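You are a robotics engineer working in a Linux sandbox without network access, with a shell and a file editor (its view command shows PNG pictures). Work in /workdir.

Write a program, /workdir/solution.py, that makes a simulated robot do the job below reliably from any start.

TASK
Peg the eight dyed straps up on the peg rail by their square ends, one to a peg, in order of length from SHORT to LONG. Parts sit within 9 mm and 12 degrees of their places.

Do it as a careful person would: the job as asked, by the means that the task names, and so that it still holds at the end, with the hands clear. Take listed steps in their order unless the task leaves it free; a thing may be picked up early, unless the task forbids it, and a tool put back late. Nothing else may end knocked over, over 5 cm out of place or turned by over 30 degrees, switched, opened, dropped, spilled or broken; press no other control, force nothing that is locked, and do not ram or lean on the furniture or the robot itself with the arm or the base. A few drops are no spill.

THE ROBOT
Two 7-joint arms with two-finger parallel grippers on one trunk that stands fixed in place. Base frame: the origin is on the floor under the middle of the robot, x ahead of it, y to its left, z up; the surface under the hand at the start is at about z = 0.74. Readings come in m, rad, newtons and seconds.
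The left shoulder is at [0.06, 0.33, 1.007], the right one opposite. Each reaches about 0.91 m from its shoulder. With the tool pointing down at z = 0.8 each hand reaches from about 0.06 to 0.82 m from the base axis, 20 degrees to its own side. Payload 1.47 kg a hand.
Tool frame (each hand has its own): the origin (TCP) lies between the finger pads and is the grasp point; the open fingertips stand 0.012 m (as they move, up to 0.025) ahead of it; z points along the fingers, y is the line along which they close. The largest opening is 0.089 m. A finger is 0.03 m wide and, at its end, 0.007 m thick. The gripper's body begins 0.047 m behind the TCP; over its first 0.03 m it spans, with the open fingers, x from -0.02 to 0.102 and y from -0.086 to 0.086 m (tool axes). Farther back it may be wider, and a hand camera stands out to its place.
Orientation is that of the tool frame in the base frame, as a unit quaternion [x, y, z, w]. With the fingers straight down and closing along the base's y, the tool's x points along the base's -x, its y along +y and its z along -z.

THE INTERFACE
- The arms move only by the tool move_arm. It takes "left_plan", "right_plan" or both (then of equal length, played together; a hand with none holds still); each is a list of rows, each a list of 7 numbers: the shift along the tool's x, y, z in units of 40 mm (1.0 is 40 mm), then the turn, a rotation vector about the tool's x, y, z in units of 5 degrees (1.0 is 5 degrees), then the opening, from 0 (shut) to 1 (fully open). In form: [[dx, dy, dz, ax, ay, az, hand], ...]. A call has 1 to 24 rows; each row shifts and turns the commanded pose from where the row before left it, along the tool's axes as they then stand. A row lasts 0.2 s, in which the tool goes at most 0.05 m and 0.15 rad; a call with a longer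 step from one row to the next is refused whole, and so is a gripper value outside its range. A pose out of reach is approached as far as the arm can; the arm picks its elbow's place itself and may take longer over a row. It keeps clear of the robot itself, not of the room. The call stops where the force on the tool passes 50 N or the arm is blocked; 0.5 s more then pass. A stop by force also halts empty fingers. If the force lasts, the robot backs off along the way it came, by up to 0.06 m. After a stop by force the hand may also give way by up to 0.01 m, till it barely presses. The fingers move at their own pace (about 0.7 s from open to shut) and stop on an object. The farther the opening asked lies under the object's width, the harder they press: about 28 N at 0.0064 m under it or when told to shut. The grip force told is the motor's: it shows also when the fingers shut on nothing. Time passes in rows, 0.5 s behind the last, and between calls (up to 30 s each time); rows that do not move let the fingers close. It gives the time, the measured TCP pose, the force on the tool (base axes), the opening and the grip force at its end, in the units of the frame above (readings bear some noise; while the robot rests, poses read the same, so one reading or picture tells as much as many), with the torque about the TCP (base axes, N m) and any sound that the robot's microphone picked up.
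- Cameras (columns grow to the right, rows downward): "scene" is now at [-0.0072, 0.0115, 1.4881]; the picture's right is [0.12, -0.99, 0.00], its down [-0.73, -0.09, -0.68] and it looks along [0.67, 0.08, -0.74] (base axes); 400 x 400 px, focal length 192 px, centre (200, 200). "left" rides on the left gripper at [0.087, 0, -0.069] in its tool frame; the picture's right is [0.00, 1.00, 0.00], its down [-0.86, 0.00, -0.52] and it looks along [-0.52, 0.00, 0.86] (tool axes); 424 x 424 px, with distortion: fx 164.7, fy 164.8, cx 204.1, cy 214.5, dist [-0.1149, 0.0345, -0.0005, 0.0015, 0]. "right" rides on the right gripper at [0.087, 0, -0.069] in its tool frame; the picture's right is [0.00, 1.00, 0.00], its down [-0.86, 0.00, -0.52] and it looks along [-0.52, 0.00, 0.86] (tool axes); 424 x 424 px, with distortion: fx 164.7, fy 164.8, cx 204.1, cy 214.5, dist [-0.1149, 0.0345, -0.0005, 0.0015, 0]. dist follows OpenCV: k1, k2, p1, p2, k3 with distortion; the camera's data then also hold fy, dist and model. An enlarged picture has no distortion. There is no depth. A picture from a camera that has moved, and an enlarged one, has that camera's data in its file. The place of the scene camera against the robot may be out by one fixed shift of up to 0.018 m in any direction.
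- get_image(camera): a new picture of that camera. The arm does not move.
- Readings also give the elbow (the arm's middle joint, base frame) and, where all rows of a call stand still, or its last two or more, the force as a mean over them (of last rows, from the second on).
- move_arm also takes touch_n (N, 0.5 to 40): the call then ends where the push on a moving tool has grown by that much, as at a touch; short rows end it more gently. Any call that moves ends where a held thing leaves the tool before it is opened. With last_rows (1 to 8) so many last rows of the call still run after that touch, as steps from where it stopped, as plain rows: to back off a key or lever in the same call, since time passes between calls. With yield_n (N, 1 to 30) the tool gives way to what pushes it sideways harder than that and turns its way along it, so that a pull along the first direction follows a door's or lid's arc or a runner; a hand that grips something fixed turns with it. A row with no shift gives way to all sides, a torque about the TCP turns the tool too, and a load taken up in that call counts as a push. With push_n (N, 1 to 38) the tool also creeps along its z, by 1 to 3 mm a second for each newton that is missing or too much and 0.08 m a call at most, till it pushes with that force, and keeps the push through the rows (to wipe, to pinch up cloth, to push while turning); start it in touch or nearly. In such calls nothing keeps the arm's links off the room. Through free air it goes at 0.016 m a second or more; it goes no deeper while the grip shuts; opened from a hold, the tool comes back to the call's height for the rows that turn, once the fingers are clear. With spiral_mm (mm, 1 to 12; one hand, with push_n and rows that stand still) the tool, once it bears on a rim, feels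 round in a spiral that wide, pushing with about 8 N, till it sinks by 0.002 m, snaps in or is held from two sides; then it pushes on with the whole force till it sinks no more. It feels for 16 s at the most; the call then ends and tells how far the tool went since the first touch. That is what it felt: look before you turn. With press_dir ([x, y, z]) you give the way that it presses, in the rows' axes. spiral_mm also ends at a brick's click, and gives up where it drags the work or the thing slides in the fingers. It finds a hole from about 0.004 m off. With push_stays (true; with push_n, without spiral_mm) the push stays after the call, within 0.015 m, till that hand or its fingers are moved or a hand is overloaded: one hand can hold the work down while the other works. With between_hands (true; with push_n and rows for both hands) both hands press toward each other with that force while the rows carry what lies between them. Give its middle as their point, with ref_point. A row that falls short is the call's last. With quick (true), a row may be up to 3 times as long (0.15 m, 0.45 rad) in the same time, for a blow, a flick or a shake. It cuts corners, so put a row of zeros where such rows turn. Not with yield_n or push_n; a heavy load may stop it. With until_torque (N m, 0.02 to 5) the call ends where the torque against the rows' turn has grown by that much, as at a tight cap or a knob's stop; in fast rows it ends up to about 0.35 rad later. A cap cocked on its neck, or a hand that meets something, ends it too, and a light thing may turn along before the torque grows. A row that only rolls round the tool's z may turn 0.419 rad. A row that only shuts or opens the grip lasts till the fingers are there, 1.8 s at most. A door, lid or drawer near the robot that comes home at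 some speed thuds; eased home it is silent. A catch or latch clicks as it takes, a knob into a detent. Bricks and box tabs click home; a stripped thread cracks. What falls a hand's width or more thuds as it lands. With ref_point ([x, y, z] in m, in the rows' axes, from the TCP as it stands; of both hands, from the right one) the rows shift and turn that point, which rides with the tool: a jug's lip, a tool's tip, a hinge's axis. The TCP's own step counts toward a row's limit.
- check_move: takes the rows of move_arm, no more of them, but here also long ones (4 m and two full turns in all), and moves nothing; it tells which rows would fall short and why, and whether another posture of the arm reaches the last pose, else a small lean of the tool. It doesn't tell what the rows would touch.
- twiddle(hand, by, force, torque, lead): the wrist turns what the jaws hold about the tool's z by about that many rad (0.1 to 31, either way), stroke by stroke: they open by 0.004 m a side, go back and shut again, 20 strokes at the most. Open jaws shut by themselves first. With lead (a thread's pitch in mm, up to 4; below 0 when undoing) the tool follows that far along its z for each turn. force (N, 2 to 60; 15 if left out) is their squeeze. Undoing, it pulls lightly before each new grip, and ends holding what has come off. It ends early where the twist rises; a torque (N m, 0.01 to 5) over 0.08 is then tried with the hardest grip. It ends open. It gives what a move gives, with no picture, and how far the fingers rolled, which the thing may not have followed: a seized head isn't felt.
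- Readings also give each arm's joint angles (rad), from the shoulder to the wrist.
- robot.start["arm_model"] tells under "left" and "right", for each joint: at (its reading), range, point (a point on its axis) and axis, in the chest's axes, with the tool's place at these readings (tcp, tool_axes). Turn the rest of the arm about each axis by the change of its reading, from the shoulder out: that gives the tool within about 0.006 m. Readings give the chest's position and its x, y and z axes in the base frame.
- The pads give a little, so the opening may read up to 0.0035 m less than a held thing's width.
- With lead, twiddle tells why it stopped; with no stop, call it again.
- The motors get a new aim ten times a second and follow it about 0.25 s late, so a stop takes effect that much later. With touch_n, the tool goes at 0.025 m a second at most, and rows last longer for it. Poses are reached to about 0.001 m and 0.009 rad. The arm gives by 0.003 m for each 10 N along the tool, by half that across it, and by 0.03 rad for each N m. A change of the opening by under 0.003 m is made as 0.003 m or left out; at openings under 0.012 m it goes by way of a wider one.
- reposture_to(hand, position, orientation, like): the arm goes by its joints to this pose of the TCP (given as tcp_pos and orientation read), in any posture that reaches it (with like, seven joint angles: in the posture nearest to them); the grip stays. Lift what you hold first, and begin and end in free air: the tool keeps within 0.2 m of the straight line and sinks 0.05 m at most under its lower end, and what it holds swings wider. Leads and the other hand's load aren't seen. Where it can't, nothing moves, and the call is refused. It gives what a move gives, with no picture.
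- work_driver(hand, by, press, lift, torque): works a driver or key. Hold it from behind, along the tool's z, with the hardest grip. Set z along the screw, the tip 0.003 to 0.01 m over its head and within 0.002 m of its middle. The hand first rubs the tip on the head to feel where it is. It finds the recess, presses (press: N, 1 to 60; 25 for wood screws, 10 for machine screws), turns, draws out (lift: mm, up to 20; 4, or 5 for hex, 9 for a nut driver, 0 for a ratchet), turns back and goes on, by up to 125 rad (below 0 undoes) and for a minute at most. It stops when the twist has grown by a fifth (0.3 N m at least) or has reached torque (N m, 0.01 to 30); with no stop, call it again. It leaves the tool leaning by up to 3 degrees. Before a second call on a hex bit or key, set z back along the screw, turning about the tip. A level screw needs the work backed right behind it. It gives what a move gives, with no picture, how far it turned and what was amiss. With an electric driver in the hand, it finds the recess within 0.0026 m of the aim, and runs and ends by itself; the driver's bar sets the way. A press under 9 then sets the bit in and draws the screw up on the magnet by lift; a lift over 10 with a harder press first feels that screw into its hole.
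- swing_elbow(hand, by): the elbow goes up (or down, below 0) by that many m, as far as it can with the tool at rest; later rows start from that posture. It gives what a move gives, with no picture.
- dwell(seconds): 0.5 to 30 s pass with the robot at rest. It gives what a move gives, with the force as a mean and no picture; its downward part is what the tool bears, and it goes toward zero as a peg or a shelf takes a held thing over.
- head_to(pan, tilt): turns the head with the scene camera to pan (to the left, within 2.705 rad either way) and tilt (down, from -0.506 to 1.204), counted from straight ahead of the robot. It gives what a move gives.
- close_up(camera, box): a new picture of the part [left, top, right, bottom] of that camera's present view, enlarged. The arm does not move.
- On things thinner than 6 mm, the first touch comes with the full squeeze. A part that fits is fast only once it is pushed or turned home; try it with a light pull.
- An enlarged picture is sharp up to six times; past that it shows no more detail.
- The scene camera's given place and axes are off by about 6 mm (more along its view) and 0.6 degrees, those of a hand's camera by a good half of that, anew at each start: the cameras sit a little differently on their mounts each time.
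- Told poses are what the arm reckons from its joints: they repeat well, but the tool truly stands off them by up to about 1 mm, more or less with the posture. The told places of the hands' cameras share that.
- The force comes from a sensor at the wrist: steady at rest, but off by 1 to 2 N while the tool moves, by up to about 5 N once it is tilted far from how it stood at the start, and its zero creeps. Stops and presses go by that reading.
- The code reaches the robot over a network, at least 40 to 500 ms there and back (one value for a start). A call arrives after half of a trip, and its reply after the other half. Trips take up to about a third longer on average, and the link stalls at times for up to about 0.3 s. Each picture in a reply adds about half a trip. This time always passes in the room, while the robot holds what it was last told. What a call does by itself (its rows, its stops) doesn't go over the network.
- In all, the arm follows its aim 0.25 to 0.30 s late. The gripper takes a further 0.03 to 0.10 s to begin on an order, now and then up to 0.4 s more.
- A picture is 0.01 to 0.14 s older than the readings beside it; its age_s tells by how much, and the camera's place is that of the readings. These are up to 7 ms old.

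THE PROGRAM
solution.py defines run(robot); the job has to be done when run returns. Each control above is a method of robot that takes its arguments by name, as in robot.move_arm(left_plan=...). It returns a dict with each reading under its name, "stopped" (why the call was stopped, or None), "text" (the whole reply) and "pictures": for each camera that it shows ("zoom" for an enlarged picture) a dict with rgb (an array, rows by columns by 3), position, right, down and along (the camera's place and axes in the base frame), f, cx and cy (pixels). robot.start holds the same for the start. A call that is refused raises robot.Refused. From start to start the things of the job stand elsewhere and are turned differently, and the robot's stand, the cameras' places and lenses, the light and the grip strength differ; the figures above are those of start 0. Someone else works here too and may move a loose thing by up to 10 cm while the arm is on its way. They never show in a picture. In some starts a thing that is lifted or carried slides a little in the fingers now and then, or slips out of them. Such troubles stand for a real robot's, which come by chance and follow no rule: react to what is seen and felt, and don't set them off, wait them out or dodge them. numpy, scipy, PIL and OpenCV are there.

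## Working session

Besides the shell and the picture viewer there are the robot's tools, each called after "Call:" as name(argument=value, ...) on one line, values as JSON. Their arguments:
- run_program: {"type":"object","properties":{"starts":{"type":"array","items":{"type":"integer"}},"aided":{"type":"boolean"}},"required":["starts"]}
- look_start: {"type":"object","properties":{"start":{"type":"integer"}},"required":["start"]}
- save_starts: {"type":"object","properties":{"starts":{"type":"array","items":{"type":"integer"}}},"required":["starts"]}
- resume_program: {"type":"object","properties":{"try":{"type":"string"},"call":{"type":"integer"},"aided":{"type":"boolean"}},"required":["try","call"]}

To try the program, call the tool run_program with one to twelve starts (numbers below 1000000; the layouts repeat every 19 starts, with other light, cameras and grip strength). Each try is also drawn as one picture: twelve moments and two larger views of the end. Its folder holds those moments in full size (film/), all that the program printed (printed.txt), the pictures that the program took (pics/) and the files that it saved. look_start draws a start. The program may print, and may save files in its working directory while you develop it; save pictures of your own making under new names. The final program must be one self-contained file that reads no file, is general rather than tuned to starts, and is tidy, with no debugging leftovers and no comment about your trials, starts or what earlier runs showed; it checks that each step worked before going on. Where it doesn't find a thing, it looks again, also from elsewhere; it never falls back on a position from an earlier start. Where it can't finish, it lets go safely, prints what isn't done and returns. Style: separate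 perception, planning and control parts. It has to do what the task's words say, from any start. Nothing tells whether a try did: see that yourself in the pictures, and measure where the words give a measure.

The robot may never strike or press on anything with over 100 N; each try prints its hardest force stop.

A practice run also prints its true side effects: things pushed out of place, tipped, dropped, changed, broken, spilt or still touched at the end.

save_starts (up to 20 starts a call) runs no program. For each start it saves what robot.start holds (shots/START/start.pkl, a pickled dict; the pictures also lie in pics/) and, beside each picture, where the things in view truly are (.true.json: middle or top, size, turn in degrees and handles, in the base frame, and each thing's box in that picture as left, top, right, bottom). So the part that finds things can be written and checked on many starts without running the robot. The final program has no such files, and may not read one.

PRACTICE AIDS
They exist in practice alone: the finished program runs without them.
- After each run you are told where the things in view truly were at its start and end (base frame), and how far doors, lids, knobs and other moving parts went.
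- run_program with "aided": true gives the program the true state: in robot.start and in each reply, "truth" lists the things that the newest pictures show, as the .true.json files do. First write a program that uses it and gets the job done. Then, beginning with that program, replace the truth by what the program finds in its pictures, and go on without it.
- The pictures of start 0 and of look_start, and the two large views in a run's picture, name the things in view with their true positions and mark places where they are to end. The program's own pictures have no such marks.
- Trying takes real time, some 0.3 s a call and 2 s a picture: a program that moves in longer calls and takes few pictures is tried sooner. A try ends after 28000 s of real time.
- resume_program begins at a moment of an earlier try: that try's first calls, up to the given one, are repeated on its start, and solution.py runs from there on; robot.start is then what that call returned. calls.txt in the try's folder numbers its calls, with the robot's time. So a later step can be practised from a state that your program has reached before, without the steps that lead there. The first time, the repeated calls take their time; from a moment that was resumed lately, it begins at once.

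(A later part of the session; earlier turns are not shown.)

Call:
run_program(starts=[190,1907,2859,3810,4762,5714,6668,7611,8565,9517])

```text
start 190: the program ran to its end; ended at 446 s after 352 calls; force stops 0; side effects: none; picture: runs/029_start190/film.png
truly, at the start (base frame, m): black dyed short strap middle [0.577, -0.024, 0.759], turned -97.0 degrees; brown dyed short strap middle [0.604, 0.183, 0.759], turned -97.0 degrees; black dyed short strap middle [0.564, -0.127, 0.759], turned -97.0 degrees; beige dyed short strap middle [0.591, 0.08, 0.759], turned -97.0 degrees; brown dyed short strap middle [0.61, 0.234, 0.759], turned -97.0 degrees; black dyed short strap middle [0.571, -0.075, 0.759], turned -97.0 degrees; red dyed short strap middle [0.597, 0.131, 0.759], turned -97.0 degrees; black dyed short strap middle [0.584, 0.028, 0.759], turned -97.0 degrees; eighth rail peg jaw middle [0.725, -0.16, 1.022], turned to -0.0 degrees (shut 0.0, open 27.0); seventh rail peg jaw middle [0.725, -0.1, 1.022], turned to -0.0 degrees (shut 0.0, open 27.0); sixth rail peg jaw middle [0.725, -0.04, 1.022], turned to -0.0 degrees (shut 0.0, open 27.0); fifth rail peg jaw middle [0.725, 0.02, 1.022], turned to -0.0 degrees (shut 0.0, open 27.0); second rail peg jaw middle [0.725, 0.2, 1.022], turned to -0.0 degrees (shut 0.0, open 27.0); third rail peg jaw middle [0.725, 0.14, 1.022], turned to -0.0 degrees (shut 0.0, open 27.0); fourth rail peg jaw middle [0.725, 0.08, 1.022], turned to -0.0 degrees (shut 0.0, open 27.0); first rail peg jaw middle [0.725, 0.26, 1.022], turned to -0.0 degrees (shut 0.0, open 27.0)
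truly, at the end (base frame, m): black dyed short strap middle [0.729, 0.26, 0.957], turned -90.0 degrees; brown dyed short strap middle [0.729, 0.2, 0.95], turned -90.0 degrees; black dyed short strap middle [0.729, 0.139, 0.942], turned -90.0 degrees; beige dyed short strap middle [0.729, 0.079, 0.935], turned -90.0 degrees; brown dyed short strap middle [0.729, 0.02, 0.927], turned -90.0 degrees; black dyed short strap middle [0.729, -0.04, 0.919], turned -90.0 degrees; red dyed short strap middle [0.729, -0.1, 0.913], turned -90.0 degrees; black dyed short strap middle [0.729, -0.16, 0.905], turned -90.0 degrees; first rail peg jaw middle [0.725, 0.26, 1.022], turned to 4.8 degrees (shut 0.0, open 27.0); second rail peg jaw middle [0.725, 0.2, 1.022], turned to 5.2 degrees (shut 0.0, open 27.0); eighth rail peg jaw middle [0.725, -0.16, 1.022], turned to 5.2 degrees (shut 0.0, open 27.0)
truly, parts that move: eighth rail peg jaw turns from 0 (shut) to 27 (open) degrees: -0 at the start, -0 to 21 on the way, 5.2 at the end; seventh rail peg jaw turns from 0 (shut) to 27 (open) degrees: -0 at the start, -0 to 19.1 on the way, 5.1 at the end; sixth rail peg jaw turns from 0 (shut) to 27 (open) degrees: -0 at the start, -0 to 16.6 on the way, 4.7 at the end; fifth rail peg jaw turns from 0 (shut) to 27 (open) degrees: -0 at the start, -0 to 20.1 on the way, 5.2 at the end; second rail peg jaw turns from 0 (shut) to 27 (open) degrees: -0 at the start, -0 to 20.4 on the way, 5.2 at the end; third rail peg jaw turns from 0 (shut) to 27 (open) degrees: -0 at the start, -0 to 18.1 on the way, 4.8 at the end; fourth rail peg jaw turns from 0 (shut) to 27 (open) degrees: -0 at the start, -0 to 17 on the way, 4.7 at the end; first rail peg jaw turns from 0 (shut) to 27 (open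) degrees: -0 at the start, -0 to 15 on the way, 4.8 at the end
All straps hang in their pegs, from SHORT to LONG.

start 1907: the program ran to its end; ended at 505 s after 350 calls; force stops 0; side effects: none; picture: runs/029_start1907/film.png
truly, at the start (base frame, m): black dyed short strap middle [0.536, -0.065, 0.759], turned -100.0 degrees; brown dyed short strap middle [0.573, 0.139, 0.759], turned -100.0 degrees; black dyed short strap middle [0.517, -0.168, 0.759], turned -100.0 degrees; beige dyed short strap middle [0.554, 0.037, 0.759], turned -100.0 degrees; brown dyed short strap middle [0.582, 0.19, 0.759], turned -100.0 degrees; black dyed short strap middle [0.527, -0.117, 0.759], turned -100.0 degrees; red dyed short strap middle [0.564, 0.088, 0.759], turned -100.0 degrees; black dyed short strap middle [0.545, -0.014, 0.759], turned -100.0 degrees; second rail peg jaw middle [0.675, 0.15, 1.022], turned to -0.0 degrees (shut 0.0, open 27.0); third rail peg jaw middle [0.675, 0.09, 1.022], turned to -0.0 degrees (shut 0.0, open 27.0); first rail peg jaw middle [0.675, 0.21, 1.022], turned to -0.0 degrees (shut 0.0, open 27.0); fourth rail peg jaw middle [0.675, 0.03, 1.022], turned to -0.0 degrees (shut 0.0, open 27.0); fifth rail peg jaw middle [0.675, -0.03, 1.022], turned to -0.0 degrees (shut 0.0, open 27.0); sixth rail peg jaw middle [0.675, -0.09, 1.022], turned to -0.0 degrees (shut 0.0, open 27.0); seventh rail peg jaw middle [0.675, -0.15, 1.022], turned to -0.0 degrees (shut 0.0, open 27.0); eighth rail peg jaw middle [0.675, -0.21, 1.022], turned to -0.0 degrees (shut 0.0, open 27.0)
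truly, at the end (base frame, m): black dyed short strap middle [0.679, 0.21, 0.958], turned -90.0 degrees; brown dyed short strap middle [0.679, 0.15, 0.949], turned -90.0 degrees; black dyed short strap middle [0.679, 0.091, 0.943], turned -90.0 degrees; beige dyed short strap middle [0.679, 0.03, 0.935], turned -90.0 degrees; brown dyed short strap middle [0.679, -0.03, 0.926], turned -90.0 degrees; black dyed short strap middle [0.679, -0.089, 0.919], turned -90.0 degrees; red dyed short strap middle [0.679, -0.15, 0.911], turned -90.0 degrees; black dyed short strap middle [0.679, -0.21, 0.904], turned -90.0 degrees; eighth rail peg jaw middle [0.675, -0.21, 1.022], turned to 4.7 degrees (shut 0.0, open 27.0); first rail peg jaw middle [0.675, 0.21, 1.022], turned to 5.1 degrees (shut 0.0, open 27.0); seventh rail peg jaw middle [0.675, -0.15, 1.022], turned to 4.7 degrees (shut 0.0, open 27.0); second rail peg jaw middle [0.675, 0.15, 1.022], turned to 4.9 degrees (shut 0.0, open 27.0); sixth rail peg jaw middle [0.675, -0.09, 1.022], turned to 4.8 degrees (shut 0.0, open 27.0); third rail peg jaw middle [0.675, 0.09, 1.022], turned to 5.2 degrees (shut 0.0, open 27.0)
truly, parts that move: second rail peg jaw turns from 0 (shut) to 27 (open) degrees: -0 at the start, -0 to 18.6 on the way, 4.9 at the end; third rail peg jaw turns from 0 (shut) to 27 (open) degrees: -0 at the start, -0 to 20.3 on the way, 5.2 at the end; first rail peg jaw turns from 0 (shut) to 27 (open) degrees: -0 at the start, -0 to 20.8 on the way, 5.1 at the end; fourth rail peg jaw turns from 0 (shut) to 27 (open) degrees: -0 at the start, -0 to 17.2 on the way, 4.8 at the end; fifth rail peg jaw turns from 0 (shut) to 27 (open) degrees: -0 at the start, -0 to 19.8 on the way, 5.2 at the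 end; sixth rail peg jaw turns from 0 (shut) to 27 (open) degrees: -0 at the start, -0 to 18.4 on the way, 4.8 at the end; seventh rail peg jaw turns from 0 (shut) to 27 (open) degrees: -0 at the start, -0 to 16.1 on the way, 4.7 at the end; eighth rail peg jaw turns from 0 (shut) to 27 (open) degrees: -0 at the start, -0 to 18.3 on the way, 4.7 at the end
All straps hang in their pegs, from SHORT to LONG.

start 2859: the program ran to its end; ended at 516 s after 349 calls; force stops 0; side effects: none; picture: runs/029_start2859/film.png
truly, at the start (base frame, m): black dyed short strap middle [0.523, -0.028, 0.759], turned -86.0 degrees; brown dyed short strap middle [0.506, 0.179, 0.759], turned -86.0 degrees; black dyed short strap middle [0.531, -0.132, 0.759], turned -86.0 degrees; beige dyed short strap middle [0.514, 0.075, 0.759], turned -86.0 degrees; brown dyed short strap middle [0.502, 0.231, 0.759], turned -86.0 degrees; black dyed short strap middle [0.527, -0.08, 0.759], turned -86.0 degrees; red dyed short strap middle [0.51, 0.127, 0.759], turned -86.0 degrees; black dyed short strap middle [0.519, 0.023, 0.759], turned -86.0 degrees; seventh rail peg jaw middle [0.675, -0.1, 1.022], turned to -0.0 degrees (shut 0.0, open 27.0); eighth rail peg jaw middle [0.675, -0.16, 1.022], turned to -0.0 degrees (shut 0.0, open 27.0); sixth rail peg jaw middle [0.675, -0.04, 1.022], turned to -0.0 degrees (shut 0.0, open 27.0); fifth rail peg jaw middle [0.675, 0.02, 1.022], turned to -0.0 degrees (shut 0.0, open 27.0); third rail peg jaw middle [0.675, 0.14, 1.022], turned to -0.0 degrees (shut 0.0, open 27.0); second rail peg jaw middle [0.675, 0.2, 1.022], turned to -0.0 degrees (shut 0.0, open 27.0); fourth rail peg jaw middle [0.675, 0.08,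 1.022], turned to -0.0 degrees (shut 0.0, open 27.0); first rail peg jaw middle [0.675, 0.26, 1.022], turned to -0.0 degrees (shut 0.0, open 27.0)
truly, at the end (base frame, m): black dyed short strap middle [0.679, 0.26, 0.957], turned -90.0 degrees; brown dyed short strap middle [0.679, 0.199, 0.95], turned -90.0 degrees; black dyed short strap middle [0.679, 0.139, 0.941], turned -90.0 degrees; beige dyed short strap middle [0.679, 0.08, 0.933], turned -90.0 degrees; brown dyed short strap middle [0.679, 0.02, 0.926], turned -90.0 degrees; black dyed short strap middle [0.679, -0.039, 0.92], turned -90.0 degrees; red dyed short strap middle [0.679, -0.099, 0.913], turned -90.0 degrees; black dyed short strap middle [0.679, -0.16, 0.905], turned -90.0 degrees; first rail peg jaw middle [0.675, 0.26, 1.022], turned to 5.4 degrees (shut 0.0, open 27.0); second rail peg jaw middle [0.675, 0.2, 1.022], turned to 5.1 degrees (shut 0.0, open 27.0); eighth rail peg jaw middle [0.675, -0.16, 1.022], turned to 4.7 degrees (shut 0.0, open 27.0); third rail peg jaw middle [0.675, 0.14, 1.022], turned to 5.4 degrees (shut 0.0, open 27.0); seventh rail peg jaw middle [0.675, -0.1, 1.022], turned to 5.2 degrees (shut 0.0, open 27.0); fourth rail peg jaw middle [0.675, 0.08, 1.022], turned to 4.9 degrees (shut 0.0, open 27.0)
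truly, parts that move: seventh rail peg jaw turns from 0 (shut) to 27 (open) degrees: -0 at the start, -0 to 19.7 on the way, 5.2 at the end; eighth rail peg jaw turns from 0 (shut) to 27 (open) degrees: -0 at the start, -0 to 16.2 on the way, 4.7 at the end; sixth rail peg jaw turns from 0 (shut) to 27 (open) degrees: -0 at the start, -0 to 18.3 on the way, 5 at the end; fifth rail peg jaw turns from 0 (shut) to 27 (open) degrees: -0 at the start, -0 to 18.3 on the way, 5.1 at the end; third rail peg jaw turns from 0 (shut) to 27 (open) degrees: -0 at the start, -0 to 22.2 on the way, 5.4 at the end; second rail peg jaw turns from 0 (shut) to 27 (open) degrees: -0 at the start, -0 to 20.5 on the way, 5.1 at the end; fourth rail peg jaw turns from 0 (shut) to 27 (open) degrees: -0 at the start, -0 to 18.2 on the way, 4.9 at the end; first rail peg jaw turns from 0 (shut) to 27 (open) degrees: -0 at the start, -0 to 21 on the way, 5.4 at the end
All straps hang in their pegs, from SHORT to LONG.

start 3810: the program ran to its end; ended at 453 s after 349 calls; force stops 0; side effects: none; picture: runs/029_start3810/film.png
truly, at the start (base frame, m): black dyed short strap middle [0.462, -0.016, 0.759], turned -98.0 degrees; brown dyed short strap middle [0.493, 0.19, 0.759], turned -98.0 degrees; black dyed short strap middle [0.447, -0.119, 0.759], turned -98.0 degrees; beige dyed short strap middle [0.477, 0.087, 0.759], turned -98.0 degrees; brown dyed short strap middle [0.5, 0.241, 0.759], turned -98.0 degrees; black dyed short strap middle [0.455, -0.067, 0.759], turned -98.0 degrees; red dyed short strap middle [0.485, 0.139, 0.759], turned -98.0 degrees; black dyed short strap middle [0.47, 0.036, 0.759], turned -98.0 degrees; second rail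 peg jaw middle [0.575, 0.2, 1.022], turned to -0.0 degrees (shut 0.0, open 27.0); third rail peg jaw middle [0.575, 0.14, 1.022], turned to -0.0 degrees (shut 0.0, open 27.0); seventh rail peg jaw middle [0.575, -0.1, 1.022], turned to -0.0 degrees (shut 0.0, open 27.0); eighth rail peg jaw middle [0.575, -0.16, 1.022], turned to -0.0 degrees (shut 0.0, open 27.0); first rail peg jaw middle [0.575, 0.26, 1.022], turned to -0.0 degrees (shut 0.0, open 27.0); sixth rail peg jaw middle [0.575, -0.04, 1.022], turned to -0.0 degrees (shut 0.0, open 27.0); fourth rail peg jaw middle [0.575, 0.08, 1.022], turned to -0.0 degrees (shut 0.0, open 27.0); fifth rail peg jaw middle [0.575, 0.02, 1.022], turned to -0.0 degrees (shut 0.0, open 27.0)
truly, at the end (base frame, m): black dyed short strap middle [0.579, 0.26, 0.957], turned -90.0 degrees; brown dyed short strap middle [0.579, 0.2, 0.948], turned -90.0 degrees; black dyed short strap middle [0.579, 0.14, 0.941], turned -90.0 degrees; beige dyed short strap middle [0.579, 0.08, 0.934], turned -90.0 degrees; brown dyed short strap middle [0.579, 0.02, 0.926], turned -90.0 degrees; black dyed short strap middle [0.579, -0.039, 0.919], turned -90.0 degrees; red dyed short strap middle [0.579, -0.1, 0.911], turned -90.0 degrees; black dyed short strap middle [0.579, -0.159, 0.905], turned -90.0 degrees; first rail peg jaw middle [0.575, 0.26, 1.022], turned to 5.0 degrees (shut 0.0, open 27.0); second rail peg jaw middle [0.575, 0.2, 1.022], turned to 5.3 degrees (shut 0.0, open 27.0); eighth rail peg jaw middle [0.575, -0.16, 1.022], turned to 5.3 degrees (shut 0.0, open 27.0); third rail peg jaw middle [0.575, 0.14, 1.022], turned to 5.2 degrees (shut 0.0, open 27.0); seventh rail peg jaw middle [0.575, -0.1, 1.022], turned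 to 5.1 degrees (shut 0.0, open 27.0); fourth rail peg jaw middle [0.575, 0.08, 1.022], turned to 5.3 degrees (shut 0.0, open 27.0); sixth rail peg jaw middle [0.575, -0.04, 1.022], turned to 5.3 degrees (shut 0.0, open 27.0); fifth rail peg jaw middle [0.575, 0.02, 1.022], turned to 5.2 degrees (shut 0.0, open 27.0)
truly, parts that move: second rail peg jaw turns from 0 (shut) to 27 (open) degrees: -0 at the start, -0 to 20.7 on the way, 5.3 at the end; third rail peg jaw turns from 0 (shut) to 27 (open) degrees: -0 at the start, -0 to 20.4 on the way, 5.2 at the end; seventh rail peg jaw turns from 0 (shut) to 27 (open) degrees: -0 at the start, -0 to 18.2 on the way, 5.1 at the end; eighth rail peg jaw turns from 0 (shut) to 27 (open) degrees: -0 at the start, -0 to 21.9 on the way, 5.3 at the end; first rail peg jaw turns from 0 (shut) to 27 (open) degrees: -0 at the start, -0 to 20 on the way, 5 at the end; sixth rail peg jaw turns from 0 (shut) to 27 (open) degrees: -0 at the start, -0 to 20.8 on the way, 5.3 at the end; fourth rail peg jaw turns from 0 (shut) to 27 (open) degrees: -0 at the start, -0 to 20.7 on the way, 5.3 at the end; fifth rail peg jaw turns from 0 (shut) to 27 (open) degrees: -0 at the start, -0 to 21.1 on the way, 5.2 at the end
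All straps hang in their pegs, from SHORT to LONG.

start 4762: the program ran to its end; ended at 441 s after 351 calls; force stops 0; side effects: none; picture: runs/029_start4762/film.png
truly, at the start (base frame, m): black dyed short strap middle [0.507, -0.03, 0.759], turned -87.0 degrees; brown dyed short strap middle [0.497, 0.178, 0.759], turned -87.0 degrees; black dyed short strap middle [0.511, -0.134, 0.759], turned -87.0 degrees; beige dyed short strap middle [0.502, 0.074, 0.759], turned -87.0 degrees; brown dyed short strap middle [0.495, 0.23, 0.759], turned -87.0 degrees; black dyed short strap middle [0.509, -0.082, 0.759], turned -87.0 degrees; red dyed short strap middle [0.5, 0.126, 0.759], turned -87.0 degrees; black dyed short strap middle [0.504, 0.022, 0.759], turned -87.0 degrees; eighth rail peg jaw middle [0.675, -0.16, 1.022], turned to -0.0 degrees (shut 0.0, open 27.0); seventh rail peg jaw middle [0.675, -0.1, 1.022], turned to -0.0 degrees (shut 0.0, open 27.0); second rail peg jaw middle [0.675, 0.2, 1.022], turned to -0.0 degrees (shut 0.0, open 27.0); third rail peg jaw middle [0.675, 0.14, 1.022], turned to -0.0 degrees (shut 0.0, open 27.0); sixth rail peg jaw middle [0.675, -0.04, 1.022], turned to -0.0 degrees (shut 0.0, open 27.0); first rail peg jaw middle [0.675, 0.26, 1.022], turned to -0.0 degrees (shut 0.0, open 27.0); fourth rail peg jaw middle [0.675, 0.08, 1.022], turned to -0.0 degrees (shut 0.0, open 27.0); fifth rail peg jaw middle [0.675, 0.02, 1.022], turned to -0.0 degrees (shut 0.0, open 27.0)
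truly, at the end (base frame, m): black dyed short strap middle [0.679, 0.26, 0.958], turned -90.0 degrees; brown dyed short strap middle [0.679, 0.199, 0.95], turned -90.0 degrees; black dyed short strap middle [0.679, 0.14, 0.942], turned -90.0 degrees; beige dyed short strap middle [0.679, 0.08, 0.935], turned -90.0 degrees; brown dyed short strap middle [0.679, 0.02, 0.927], turned -90.0 degrees; black dyed short strap middle [0.679, -0.039, 0.919], turned -90.0 degrees; red dyed short strap middle [0.679, -0.099, 0.911], turned -90.0 degrees; black dyed short strap middle [0.679, -0.159, 0.903], turned -90.0 degrees; first rail peg jaw middle [0.675, 0.26, 1.022], turned to 4.7 degrees (shut 0.0, open 27.0); second rail peg jaw middle [0.675, 0.2, 1.022], turned to 4.7 degrees (shut 0.0, open 27.0); eighth rail peg jaw middle [0.675, -0.16, 1.022], turned to 5.5 degrees (shut 0.0, open 27.0); third rail peg jaw middle [0.675, 0.14, 1.022], turned to 4.8 degrees (shut 0.0, open 27.0); seventh rail peg jaw middle [0.675, -0.1, 1.022], turned to 5.1 degrees (shut 0.0, open 27.0); fourth rail peg jaw middle [0.675, 0.08, 1.022], turned to 5.3 degrees (shut 0.0, open 27.0)
truly, parts that move: eighth rail peg jaw turns from 0 (shut) to 27 (open) degrees: -0 at the start, -0 to 22.1 on the way, 5.5 at the end; seventh rail peg jaw turns from 0 (shut) to 27 (open) degrees: -0 at the start, -0 to 19.2 on the way, 5.1 at the end; second rail peg jaw turns from 0 (shut) to 27 (open) degrees: -0 at the start, -0 to 17.8 on the way, 4.7 at the end; third rail peg jaw turns from 0 (shut) to 27 (open) degrees: -0 at the start, -0 to 17.5 on the way, 4.8 at the end; sixth rail peg jaw turns from 0 (shut) to 27 (open) degrees: -0 at the start, -0 to 17.7 on the way, 4.8 at the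 end; first rail peg jaw turns from 0 (shut) to 27 (open) degrees: -0 at the start, -0 to 17.8 on the way, 4.7 at the end; fourth rail peg jaw turns from 0 (shut) to 27 (open) degrees: -0 at the start, -0 to 20.2 on the way, 5.3 at the end; fifth rail peg jaw turns from 0 (shut) to 27 (open) degrees: -0 at the start, -0 to 21.7 on the way, 5.4 at the end
All straps hang in their pegs, from SHORT to LONG.

start 5714: the program ran to its end; ended at 581 s after 351 calls; force stops 0; side effects: none; picture: runs/029_start5714/film.png
truly, at the start (base frame, m): black dyed short strap middle [0.609, -0.082, 0.759], turned -96.0 degrees; brown dyed short strap middle [0.631, 0.124, 0.759], turned -96.0 degrees; black dyed short strap middle [0.597, -0.186, 0.759], turned -96.0 degrees; beige dyed short strap middle [0.62, 0.021, 0.759], turned -96.0 degrees; brown dyed short strap middle [0.637, 0.176, 0.759], turned -96.0 degrees; black dyed short strap middle [0.603, -0.134, 0.759], turned -96.0 degrees; red dyed short strap middle [0.626, 0.073, 0.759], turned -96.0 degrees; black dyed short strap middle [0.614, -0.031, 0.759], turned -96.0 degrees; seventh rail peg jaw middle [0.775, -0.15, 1.022], turned to -0.0 degrees (shut 0.0, open 27.0); eighth rail peg jaw middle [0.775, -0.21, 1.022], turned to -0.0 degrees (shut 0.0, open 27.0); sixth rail peg jaw middle [0.775, -0.09, 1.022], turned to -0.0 degrees (shut 0.0, open 27.0); second rail peg jaw middle [0.775, 0.15, 1.022], turned to -0.0 degrees (shut 0.0, open 27.0)
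truly, at the end (base frame, m): black dyed short strap middle [0.779, 0.213, 0.956], turned -90.0 degrees; brown dyed short strap middle [0.779, 0.147, 0.947], turned -90.0 degrees; black dyed short strap middle [0.779, 0.088, 0.942], turned -90.0 degrees; beige dyed short strap middle [0.779, 0.029, 0.932], turned -90.0 degrees; brown dyed short strap middle [0.779, -0.029, 0.926], turned -90.0 degrees; black dyed short strap middle [0.779, -0.088, 0.917], turned -90.0 degrees; red dyed short strap middle [0.779, -0.149, 0.911], turned -90.0 degrees; black dyed short strap middle [0.779, -0.211, 0.901], turned -90.0 degrees
truly, parts that move: seventh rail peg jaw turns from 0 (shut) to 27 (open) degrees: -0 at the start, -0 to 22.2 on the way, 5.5 at the end; eighth rail peg jaw turns from 0 (shut) to 27 (open) degrees: -0 at the start, -0 to 18.4 on the way, 5 at the end; sixth rail peg jaw turns from 0 (shut) to 27 (open) degrees: -0 at the start, -0 to 18.1 on the way, 4.9 at the end; second rail peg jaw turns from 0 (shut) to 27 (open) degrees: -0 at the start, -0 to 20.6 on the way, 5.1 at the end; first rail peg jaw turns from 0 (shut) to 27 (open) degrees: -0 at the start, -0 to 21.1 on the way, 5.4 at the end; third rail peg jaw turns from 0 (shut) to 27 (open) degrees: -0 at the start, -0 to 19 on the way, 4.9 at the end; fourth rail peg jaw turns from 0 (shut) to 27 (open) degrees: -0 at the start, -0 to 19.8 on the way, 5.2 at the end; fifth rail peg jaw turns from 0 (shut) to 27 (open) degrees: -0 at the start, -0 to 18.6 on the way, 4.9 at the end
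All straps hang in their pegs, from SHORT to LONG.

start 6668: the program ran to its end; ended at 681 s after 431 calls; force stops 0; side effects: none; picture: runs/029_start6668/film.png
truly, at the start (base frame, m): black dyed short strap middle [0.358, -0.125, 0.759], turned -95.0 degrees; brown dyed short strap middle [0.378, 0.083, 0.759], turned -95.0 degrees; black dyed short strap middle [0.348, -0.228, 0.759], turned -95.0 degrees; beige dyed short strap middle [0.368, -0.021, 0.759], turned -95.0 degrees; brown dyed short strap middle [0.382, 0.134, 0.759], turned -95.0 degrees; black dyed short strap middle [0.353, -0.176, 0.759], turned -95.0 degrees; red dyed short strap middle [0.373, 0.031, 0.759], turned -95.0 degrees; black dyed short strap middle [0.363, -0.073, 0.759], turned -95.0 degrees; second rail peg jaw middle [0.575, 0.1, 1.022], turned to -0.0 degrees (shut 0.0, open 27.0); third rail peg jaw middle [0.575, 0.04, 1.022], turned to -0.0 degrees (shut 0.0, open 27.0); first rail peg jaw middle [0.575, 0.16, 1.022], turned to -0.0 degrees (shut 0.0, open 27.0); fourth rail peg jaw middle [0.575, -0.02, 1.022], turned to -0.0 degrees (shut 0.0, open 27.0); fifth rail peg jaw middle [0.575, -0.08, 1.022], turned to -0.0 degrees (shut 0.0, open 27.0); seventh rail peg jaw middle [0.575, -0.2, 1.022], turned to -0.0 degrees (shut 0.0, open 27.0); sixth rail peg jaw middle [0.575, -0.14, 1.022], turned to -0.0 degrees (shut 0.0, open 27.0); eighth rail peg jaw middle [0.575, -0.26, 1.022], turned to -0.0 degrees (shut 0.0, open 27.0)
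truly, at the end (base frame, m): black dyed short strap middle [0.581, 0.098, 0.741], turned 173.0 degrees; brown dyed short strap middle [0.579, 0.1, 0.95], turned 90.0 degrees; black dyed short strap middle [0.579, 0.04, 0.943], turned -90.0 degrees; beige dyed short strap middle [0.579, -0.019, 0.934], turned -90.0 degrees; brown dyed short strap middle [0.579, -0.081, 0.928], turned -90.0 degrees; black dyed short strap middle [0.579, -0.141, 0.92], turned -90.0 degrees; red dyed short strap middle [0.579, -0.201, 0.912], turned -90.0 degrees; black dyed short strap middle [0.579, -0.261, 0.904], turned -90.0 degrees; eighth rail peg jaw middle [0.575, -0.26, 1.022], turned to 4.9 degrees (shut 0.0, open 27.0); seventh rail peg jaw middle [0.575, -0.2, 1.022], turned to 5.1 degrees (shut 0.0, open 27.0); first rail peg jaw middle [0.575, 0.16, 1.022], turned to -0.0 degrees (shut 0.0, open 27.0); sixth rail peg jaw middle [0.575, -0.14, 1.022], turned to 5.1 degrees (shut 0.0, open 27.0); second rail peg jaw middle [0.575, 0.1, 1.022], turned to 4.8 degrees (shut 0.0, open 27.0); fifth rail peg jaw middle [0.574, -0.08, 1.023], turned to 6.5 degrees (shut 0.0, open 27.0); third rail peg jaw middle [0.575, 0.04, 1.022], turned to 5.0 degrees (shut 0.0, open 27.0); fourth rail peg jaw middle [0.575, -0.02, 1.022], turned to 5.0 degrees (shut 0.0, open 27.0)
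truly, parts that move: second rail peg jaw turns from 0 (shut) to 27 (open) degrees: -0 at the start, -0 to 18.1 on the way, 4.8 at the end; third rail peg jaw turns from 0 (shut) to 27 (open) degrees: -0 at the start, -0 to 17.9 on the way, 5 at the end; first rail peg jaw turns from 0 (shut) to 27 (open) degrees: -0 at the start, -0 to 20.3 on the way, -0 at the end; fourth rail peg jaw turns from 0 (shut) to 27 (open) degrees: -0 at the start, -0 to 18.7 on the way, 5 at the end; fifth rail peg jaw turns from 0 (shut) to 27 (open) degrees: -0 at the start, -0 to 20.6 on the way, 6.5 at the end; seventh rail peg jaw turns from 0 (shut) to 27 (open) degrees: -0 at the start, -0 to 20.4 on the way, 5.1 at the end; sixth rail peg jaw turns from 0 (shut) to 27 (open) degrees: -0 at the start, -0 to 20.2 on the way, 5.1 at the end; eighth rail peg jaw turns from 0 (shut) to 27 (open) degrees: -0 at the start, -0 to 19 on the way, 4.9 at the end
Peg 1: the peg does not hold the strap; looking again.
Peg 1: the strap lies out of reach; looking again.
Peg 1: the strap lies out of reach; looking again.
Peg 1: the strap lies out of reach; looking again.
Peg 2: the right arm was stopped: stopped (right hand): the held thing left the tool; the commanded pose is now the measured one; looking again.
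Peg 1: the strap lies out of reach; looking again.
Peg 1: the strap lies out of reach; looking again.
Peg 1: the strap lies out of reach; looking again.
Peg 1: the strap lies out of reach; looking again.
Not done: no strap hangs in pegs [1], counted from the left.

start 7611: the program ran to its end; ended at 780 s after 429 calls; force stops 0; side effects: none; picture: runs/029_start7611/film.png
truly, at the start (base frame, m): black dyed short strap middle [0.586, -0.022, 0.759], turned -97.0 degrees; brown dyed short strap middle [0.611, 0.184, 0.759], turned -97.0 degrees; black dyed short strap middle [0.574, -0.126, 0.759], turned -97.0 degrees; beige dyed short strap middle [0.598, 0.081, 0.759], turned -97.0 degrees; brown dyed short strap middle [0.617, 0.236, 0.759], turned -97.0 degrees; black dyed short strap middle [0.58, -0.074, 0.759], turned -97.0 degrees; red dyed short strap middle [0.604, 0.133, 0.759], turned -97.0 degrees; black dyed short strap middle [0.592, 0.029, 0.759], turned -97.0 degrees; eighth rail peg jaw middle [0.775, -0.16, 1.022], turned to -0.0 degrees (shut 0.0, open 27.0); seventh rail peg jaw middle [0.775, -0.1, 1.022], turned to -0.0 degrees (shut 0.0, open 27.0); sixth rail peg jaw middle [0.775, -0.04, 1.022], turned to -0.0 degrees (shut 0.0, open 27.0)
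truly, at the end (base frame, m): black dyed short strap middle [0.779, 0.26, 0.956], turned -90.0 degrees; brown dyed short strap middle [0.779, 0.2, 0.948], turned -90.0 degrees; black dyed short strap middle [0.779, 0.139, 0.944], turned -90.0 degrees; beige dyed short strap middle [0.779, 0.079, 0.933], turned -90.0 degrees; brown dyed short strap middle [0.779, 0.02, 0.925], turned -90.0 degrees; black dyed short strap middle [0.779, -0.04, 0.916], turned -90.0 degrees; red dyed short strap middle [0.779, -0.1, 0.911], turned -90.0 degrees; black dyed short strap middle [0.779, -0.16, 0.903], turned -90.0 degrees
truly, parts that move: eighth rail peg jaw turns from 0 (shut) to 27 (open) degrees: -0 at the start, -0 to 19 on the way, 5 at the end; seventh rail peg jaw turns from 0 (shut) to 27 (open) degrees: -0 at the start, -0 to 17.7 on the way, 4.8 at the end; sixth rail peg jaw turns from 0 (shut) to 27 (open) degrees: -0 at the start, -0 to 21.2 on the way, 5.3 at the end; first rail peg jaw turns from 0 (shut) to 27 (open) degrees: -0 at the start, -0 to 15.2 on the way, 5.2 at the end; second rail peg jaw turns from 0 (shut) to 27 (open) degrees: -0 at the start, -0 to 17.5 on the way, 5 at the end; third rail peg jaw turns from 0 (shut) to 27 (open) degrees: -0 at the start, -0 to 19.1 on the way, 4.9 at the end; fourth rail peg jaw turns from 0 (shut) to 27 (open) degrees: -0 at the start, -0 to 18.4 on the way, 4.9 at the end; fifth rail peg jaw turns from 0 (shut) to 27 (open) degrees: -0 at the start, -0 to 18.7 on the way, 5 at the end
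Peg 1: the strap is not seen in the hand; looking again.
Peg 1: the strap is not seen in the hand; looking again.
All straps hang in their pegs, from SHORT to LONG.

start 8565: the program ran to its end; ended at 642 s after 419 calls; force stops 0; side effects: none; picture: runs/029_start8565/film.png
truly, at the start (base frame, m): black dyed short strap middle [0.559, -0.026, 0.759], turned -99.0 degrees; brown dyed short strap middle [0.593, 0.179, 0.759], turned -99.0 degrees; black dyed short strap middle [0.542, -0.129, 0.759], turned -99.0 degrees; beige dyed short strap middle [0.576, 0.077, 0.759], turned -99.0 degrees; brown dyed short strap middle [0.602, 0.23, 0.759], turned -99.0 degrees; black dyed short strap middle [0.551, -0.077, 0.759], turned -99.0 degrees; red dyed short strap middle [0.585, 0.128, 0.759], turned -99.0 degrees; black dyed short strap middle [0.568, 0.025, 0.759], turned -99.0 degrees; eighth rail peg jaw middle [0.775, -0.16, 1.022], turned to -0.0 degrees (shut 0.0, open 27.0); seventh rail peg jaw middle [0.775, -0.1, 1.022], turned to -0.0 degrees (shut 0.0, open 27.0); sixth rail peg jaw middle [0.775, -0.04, 1.022], turned to -0.0 degrees (shut 0.0, open 27.0); fifth rail peg jaw middle [0.775, 0.02, 1.022], turned to -0.0 degrees (shut 0.0, open 27.0); second rail peg jaw middle [0.775, 0.2, 1.022], turned to -0.0 degrees (shut 0.0, open 27.0)
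truly, at the end (base frame, m): black dyed short strap middle [0.779, 0.26, 0.953], turned -90.0 degrees; brown dyed short strap middle [0.779, 0.201, 0.946], turned -90.0 degrees; black dyed short strap middle [0.779, 0.141, 0.942], turned -90.0 degrees; beige dyed short strap middle [0.779, 0.082, 0.935], turned -90.0 degrees; brown dyed short strap middle [0.779, 0.021, 0.924], turned -90.0 degrees; black dyed short strap middle [0.779, -0.038, 0.921], turned -90.0 degrees; red dyed short strap middle [0.779, -0.1, 0.912], turned -90.0 degrees; black dyed short strap middle [0.779, -0.159, 0.904], turned -90.0 degrees
truly, parts that move: eighth rail peg jaw turns from 0 (shut) to 27 (open) degrees: -0 at the start, -0 to 21.9 on the way, 5.4 at the end; seventh rail peg jaw turns from 0 (shut) to 27 (open) degrees: -0 at the start, -0 to 19.4 on the way, 5 at the end; sixth rail peg jaw turns from 0 (shut) to 27 (open) degrees: -0 at the start, -0 to 20.3 on the way, 5.3 at the end; fifth rail peg jaw turns from 0 (shut) to 27 (open) degrees: -0 at the start, -0 to 17.2 on the way, 4.8 at the end; second rail peg jaw turns from 0 (shut) to 27 (open) degrees: -0 at the start, -0 to 16.8 on the way, 5.1 at the end; first rail peg jaw turns from 0 (shut) to 27 (open) degrees: -0 at the start, -0 to 17.6 on the way, 5.2 at the end; third rail peg jaw turns from 0 (shut) to 27 (open) degrees: -0 at the start, -0 to 22.2 on the way, 5.4 at the end; fourth rail peg jaw turns from 0 (shut) to 27 (open) degrees: -0 at the start, -0 to 18.2 on the way, 4.9 at the end
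Peg 1: the strap is not seen in the hand; looking again.
All straps hang in their pegs, from SHORT to LONG.

start 9517: the program ran to its end; ended at 468 s after 350 calls; force stops 0; side effects: none; picture: runs/029_start9517/film.png
truly, at the start (base frame, m): black dyed short strap middle [0.597, -0.08, 0.759], turned -74.0 degrees; brown dyed short strap middle [0.54, 0.12, 0.759], turned -74.0 degrees; black dyed short strap middle [0.626, -0.18, 0.759], turned -74.0 degrees; beige dyed short strap middle [0.568, 0.02, 0.759], turned -74.0 degrees; brown dyed short strap middle [0.526, 0.17, 0.759], turned -74.0 degrees; black dyed short strap middle [0.611, -0.13, 0.759], turned -74.0 degrees; red dyed short strap middle [0.554, 0.07, 0.759], turned -74.0 degrees; black dyed short strap middle [0.583, -0.03, 0.759], turned -74.0 degrees; second rail peg jaw middle [0.675, 0.15, 1.022], turned to -0.0 degrees (shut 0.0, open 27.0); third rail peg jaw middle [0.675, 0.09, 1.022], turned to -0.0 degrees (shut 0.0, open 27.0); first rail peg jaw middle [0.675, 0.21, 1.022], turned to -0.0 degrees (shut 0.0, open 27.0); fourth rail peg jaw middle [0.675, 0.03, 1.022], turned to -0.0 degrees (shut 0.0, open 27.0); seventh rail peg jaw middle [0.675, -0.15, 1.022], turned to -0.0 degrees (shut 0.0, open 27.0); sixth rail peg jaw middle [0.675, -0.09, 1.022], turned to -0.0 degrees (shut 0.0, open 27.0); eighth rail peg jaw middle [0.675, -0.21, 1.022], turned to -0.0 degrees (shut 0.0, open 27.0); fifth rail peg jaw middle [0.675, -0.03, 1.022], turned to -0.0 degrees (shut 0.0, open 27.0)
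truly, at the end (base frame, m): black dyed short strap middle [0.679, 0.21, 0.957], turned -90.0 degrees; brown dyed short strap middle [0.679, 0.15, 0.95], turned -90.0 degrees; black dyed short strap middle [0.679, 0.09, 0.941], turned -90.0 degrees; beige dyed short strap middle [0.679, 0.029, 0.934], turned -90.0 degrees; brown dyed short strap middle [0.679, -0.031, 0.927], turned -90.0 degrees; black dyed short strap middle [0.679, -0.09, 0.918], turned -90.0 degrees; red dyed short strap middle [0.679, -0.15, 0.912], turned -90.0 degrees; black dyed short strap middle [0.679, -0.21, 0.904], turned -90.0 degrees; eighth rail peg jaw middle [0.675, -0.21, 1.022], turned to 4.8 degrees (shut 0.0, open 27.0); first rail peg jaw middle [0.675, 0.21, 1.022], turned to 5.1 degrees (shut 0.0, open 27.0); seventh rail peg jaw middle [0.675, -0.15, 1.022], turned to 4.8 degrees (shut 0.0, open 27.0); second rail peg jaw middle [0.675, 0.15, 1.022], turned to 4.8 degrees (shut 0.0, open 27.0); sixth rail peg jaw middle [0.675, -0.09, 1.022], turned to 4.7 degrees (shut 0.0, open 27.0); third rail peg jaw middle [0.674, 0.09, 1.023], turned to 6.5 degrees (shut 0.0, open 27.0)
truly, parts that move: second rail peg jaw turns from 0 (shut) to 27 (open) degrees: -0 at the start, -0 to 17.9 on the way, 4.8 at the end; third rail peg jaw turns from 0 (shut) to 27 (open) degrees: -0 at the start, -0 to 18.2 on the way, 6.5 at the end; first rail peg jaw turns from 0 (shut) to 27 (open) degrees: -0 at the start, -0 to 20.4 on the way, 5.1 at the end; fourth rail peg jaw turns from 0 (shut) to 27 (open) degrees: -0 at the start, -0 to 21.1 on the way, 5.5 at the end; seventh rail peg jaw turns from 0 (shut) to 27 (open) degrees: -0 at the start, -0 to 18.4 on the way, 4.8 at the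 end; sixth rail peg jaw turns from 0 (shut) to 27 (open) degrees: -0 at the start, -0 to 15.9 on the way, 4.7 at the end; eighth rail peg jaw turns from 0 (shut) to 27 (open) degrees: -0 at the start, -0 to 18.3 on the way, 4.8 at the end; fifth rail peg jaw turns from 0 (shut) to 27 (open) degrees: -0 at the start, -0 to 19.2 on the way, 5.2 at the end
All straps hang in their pegs, from SHORT to LONG.
```

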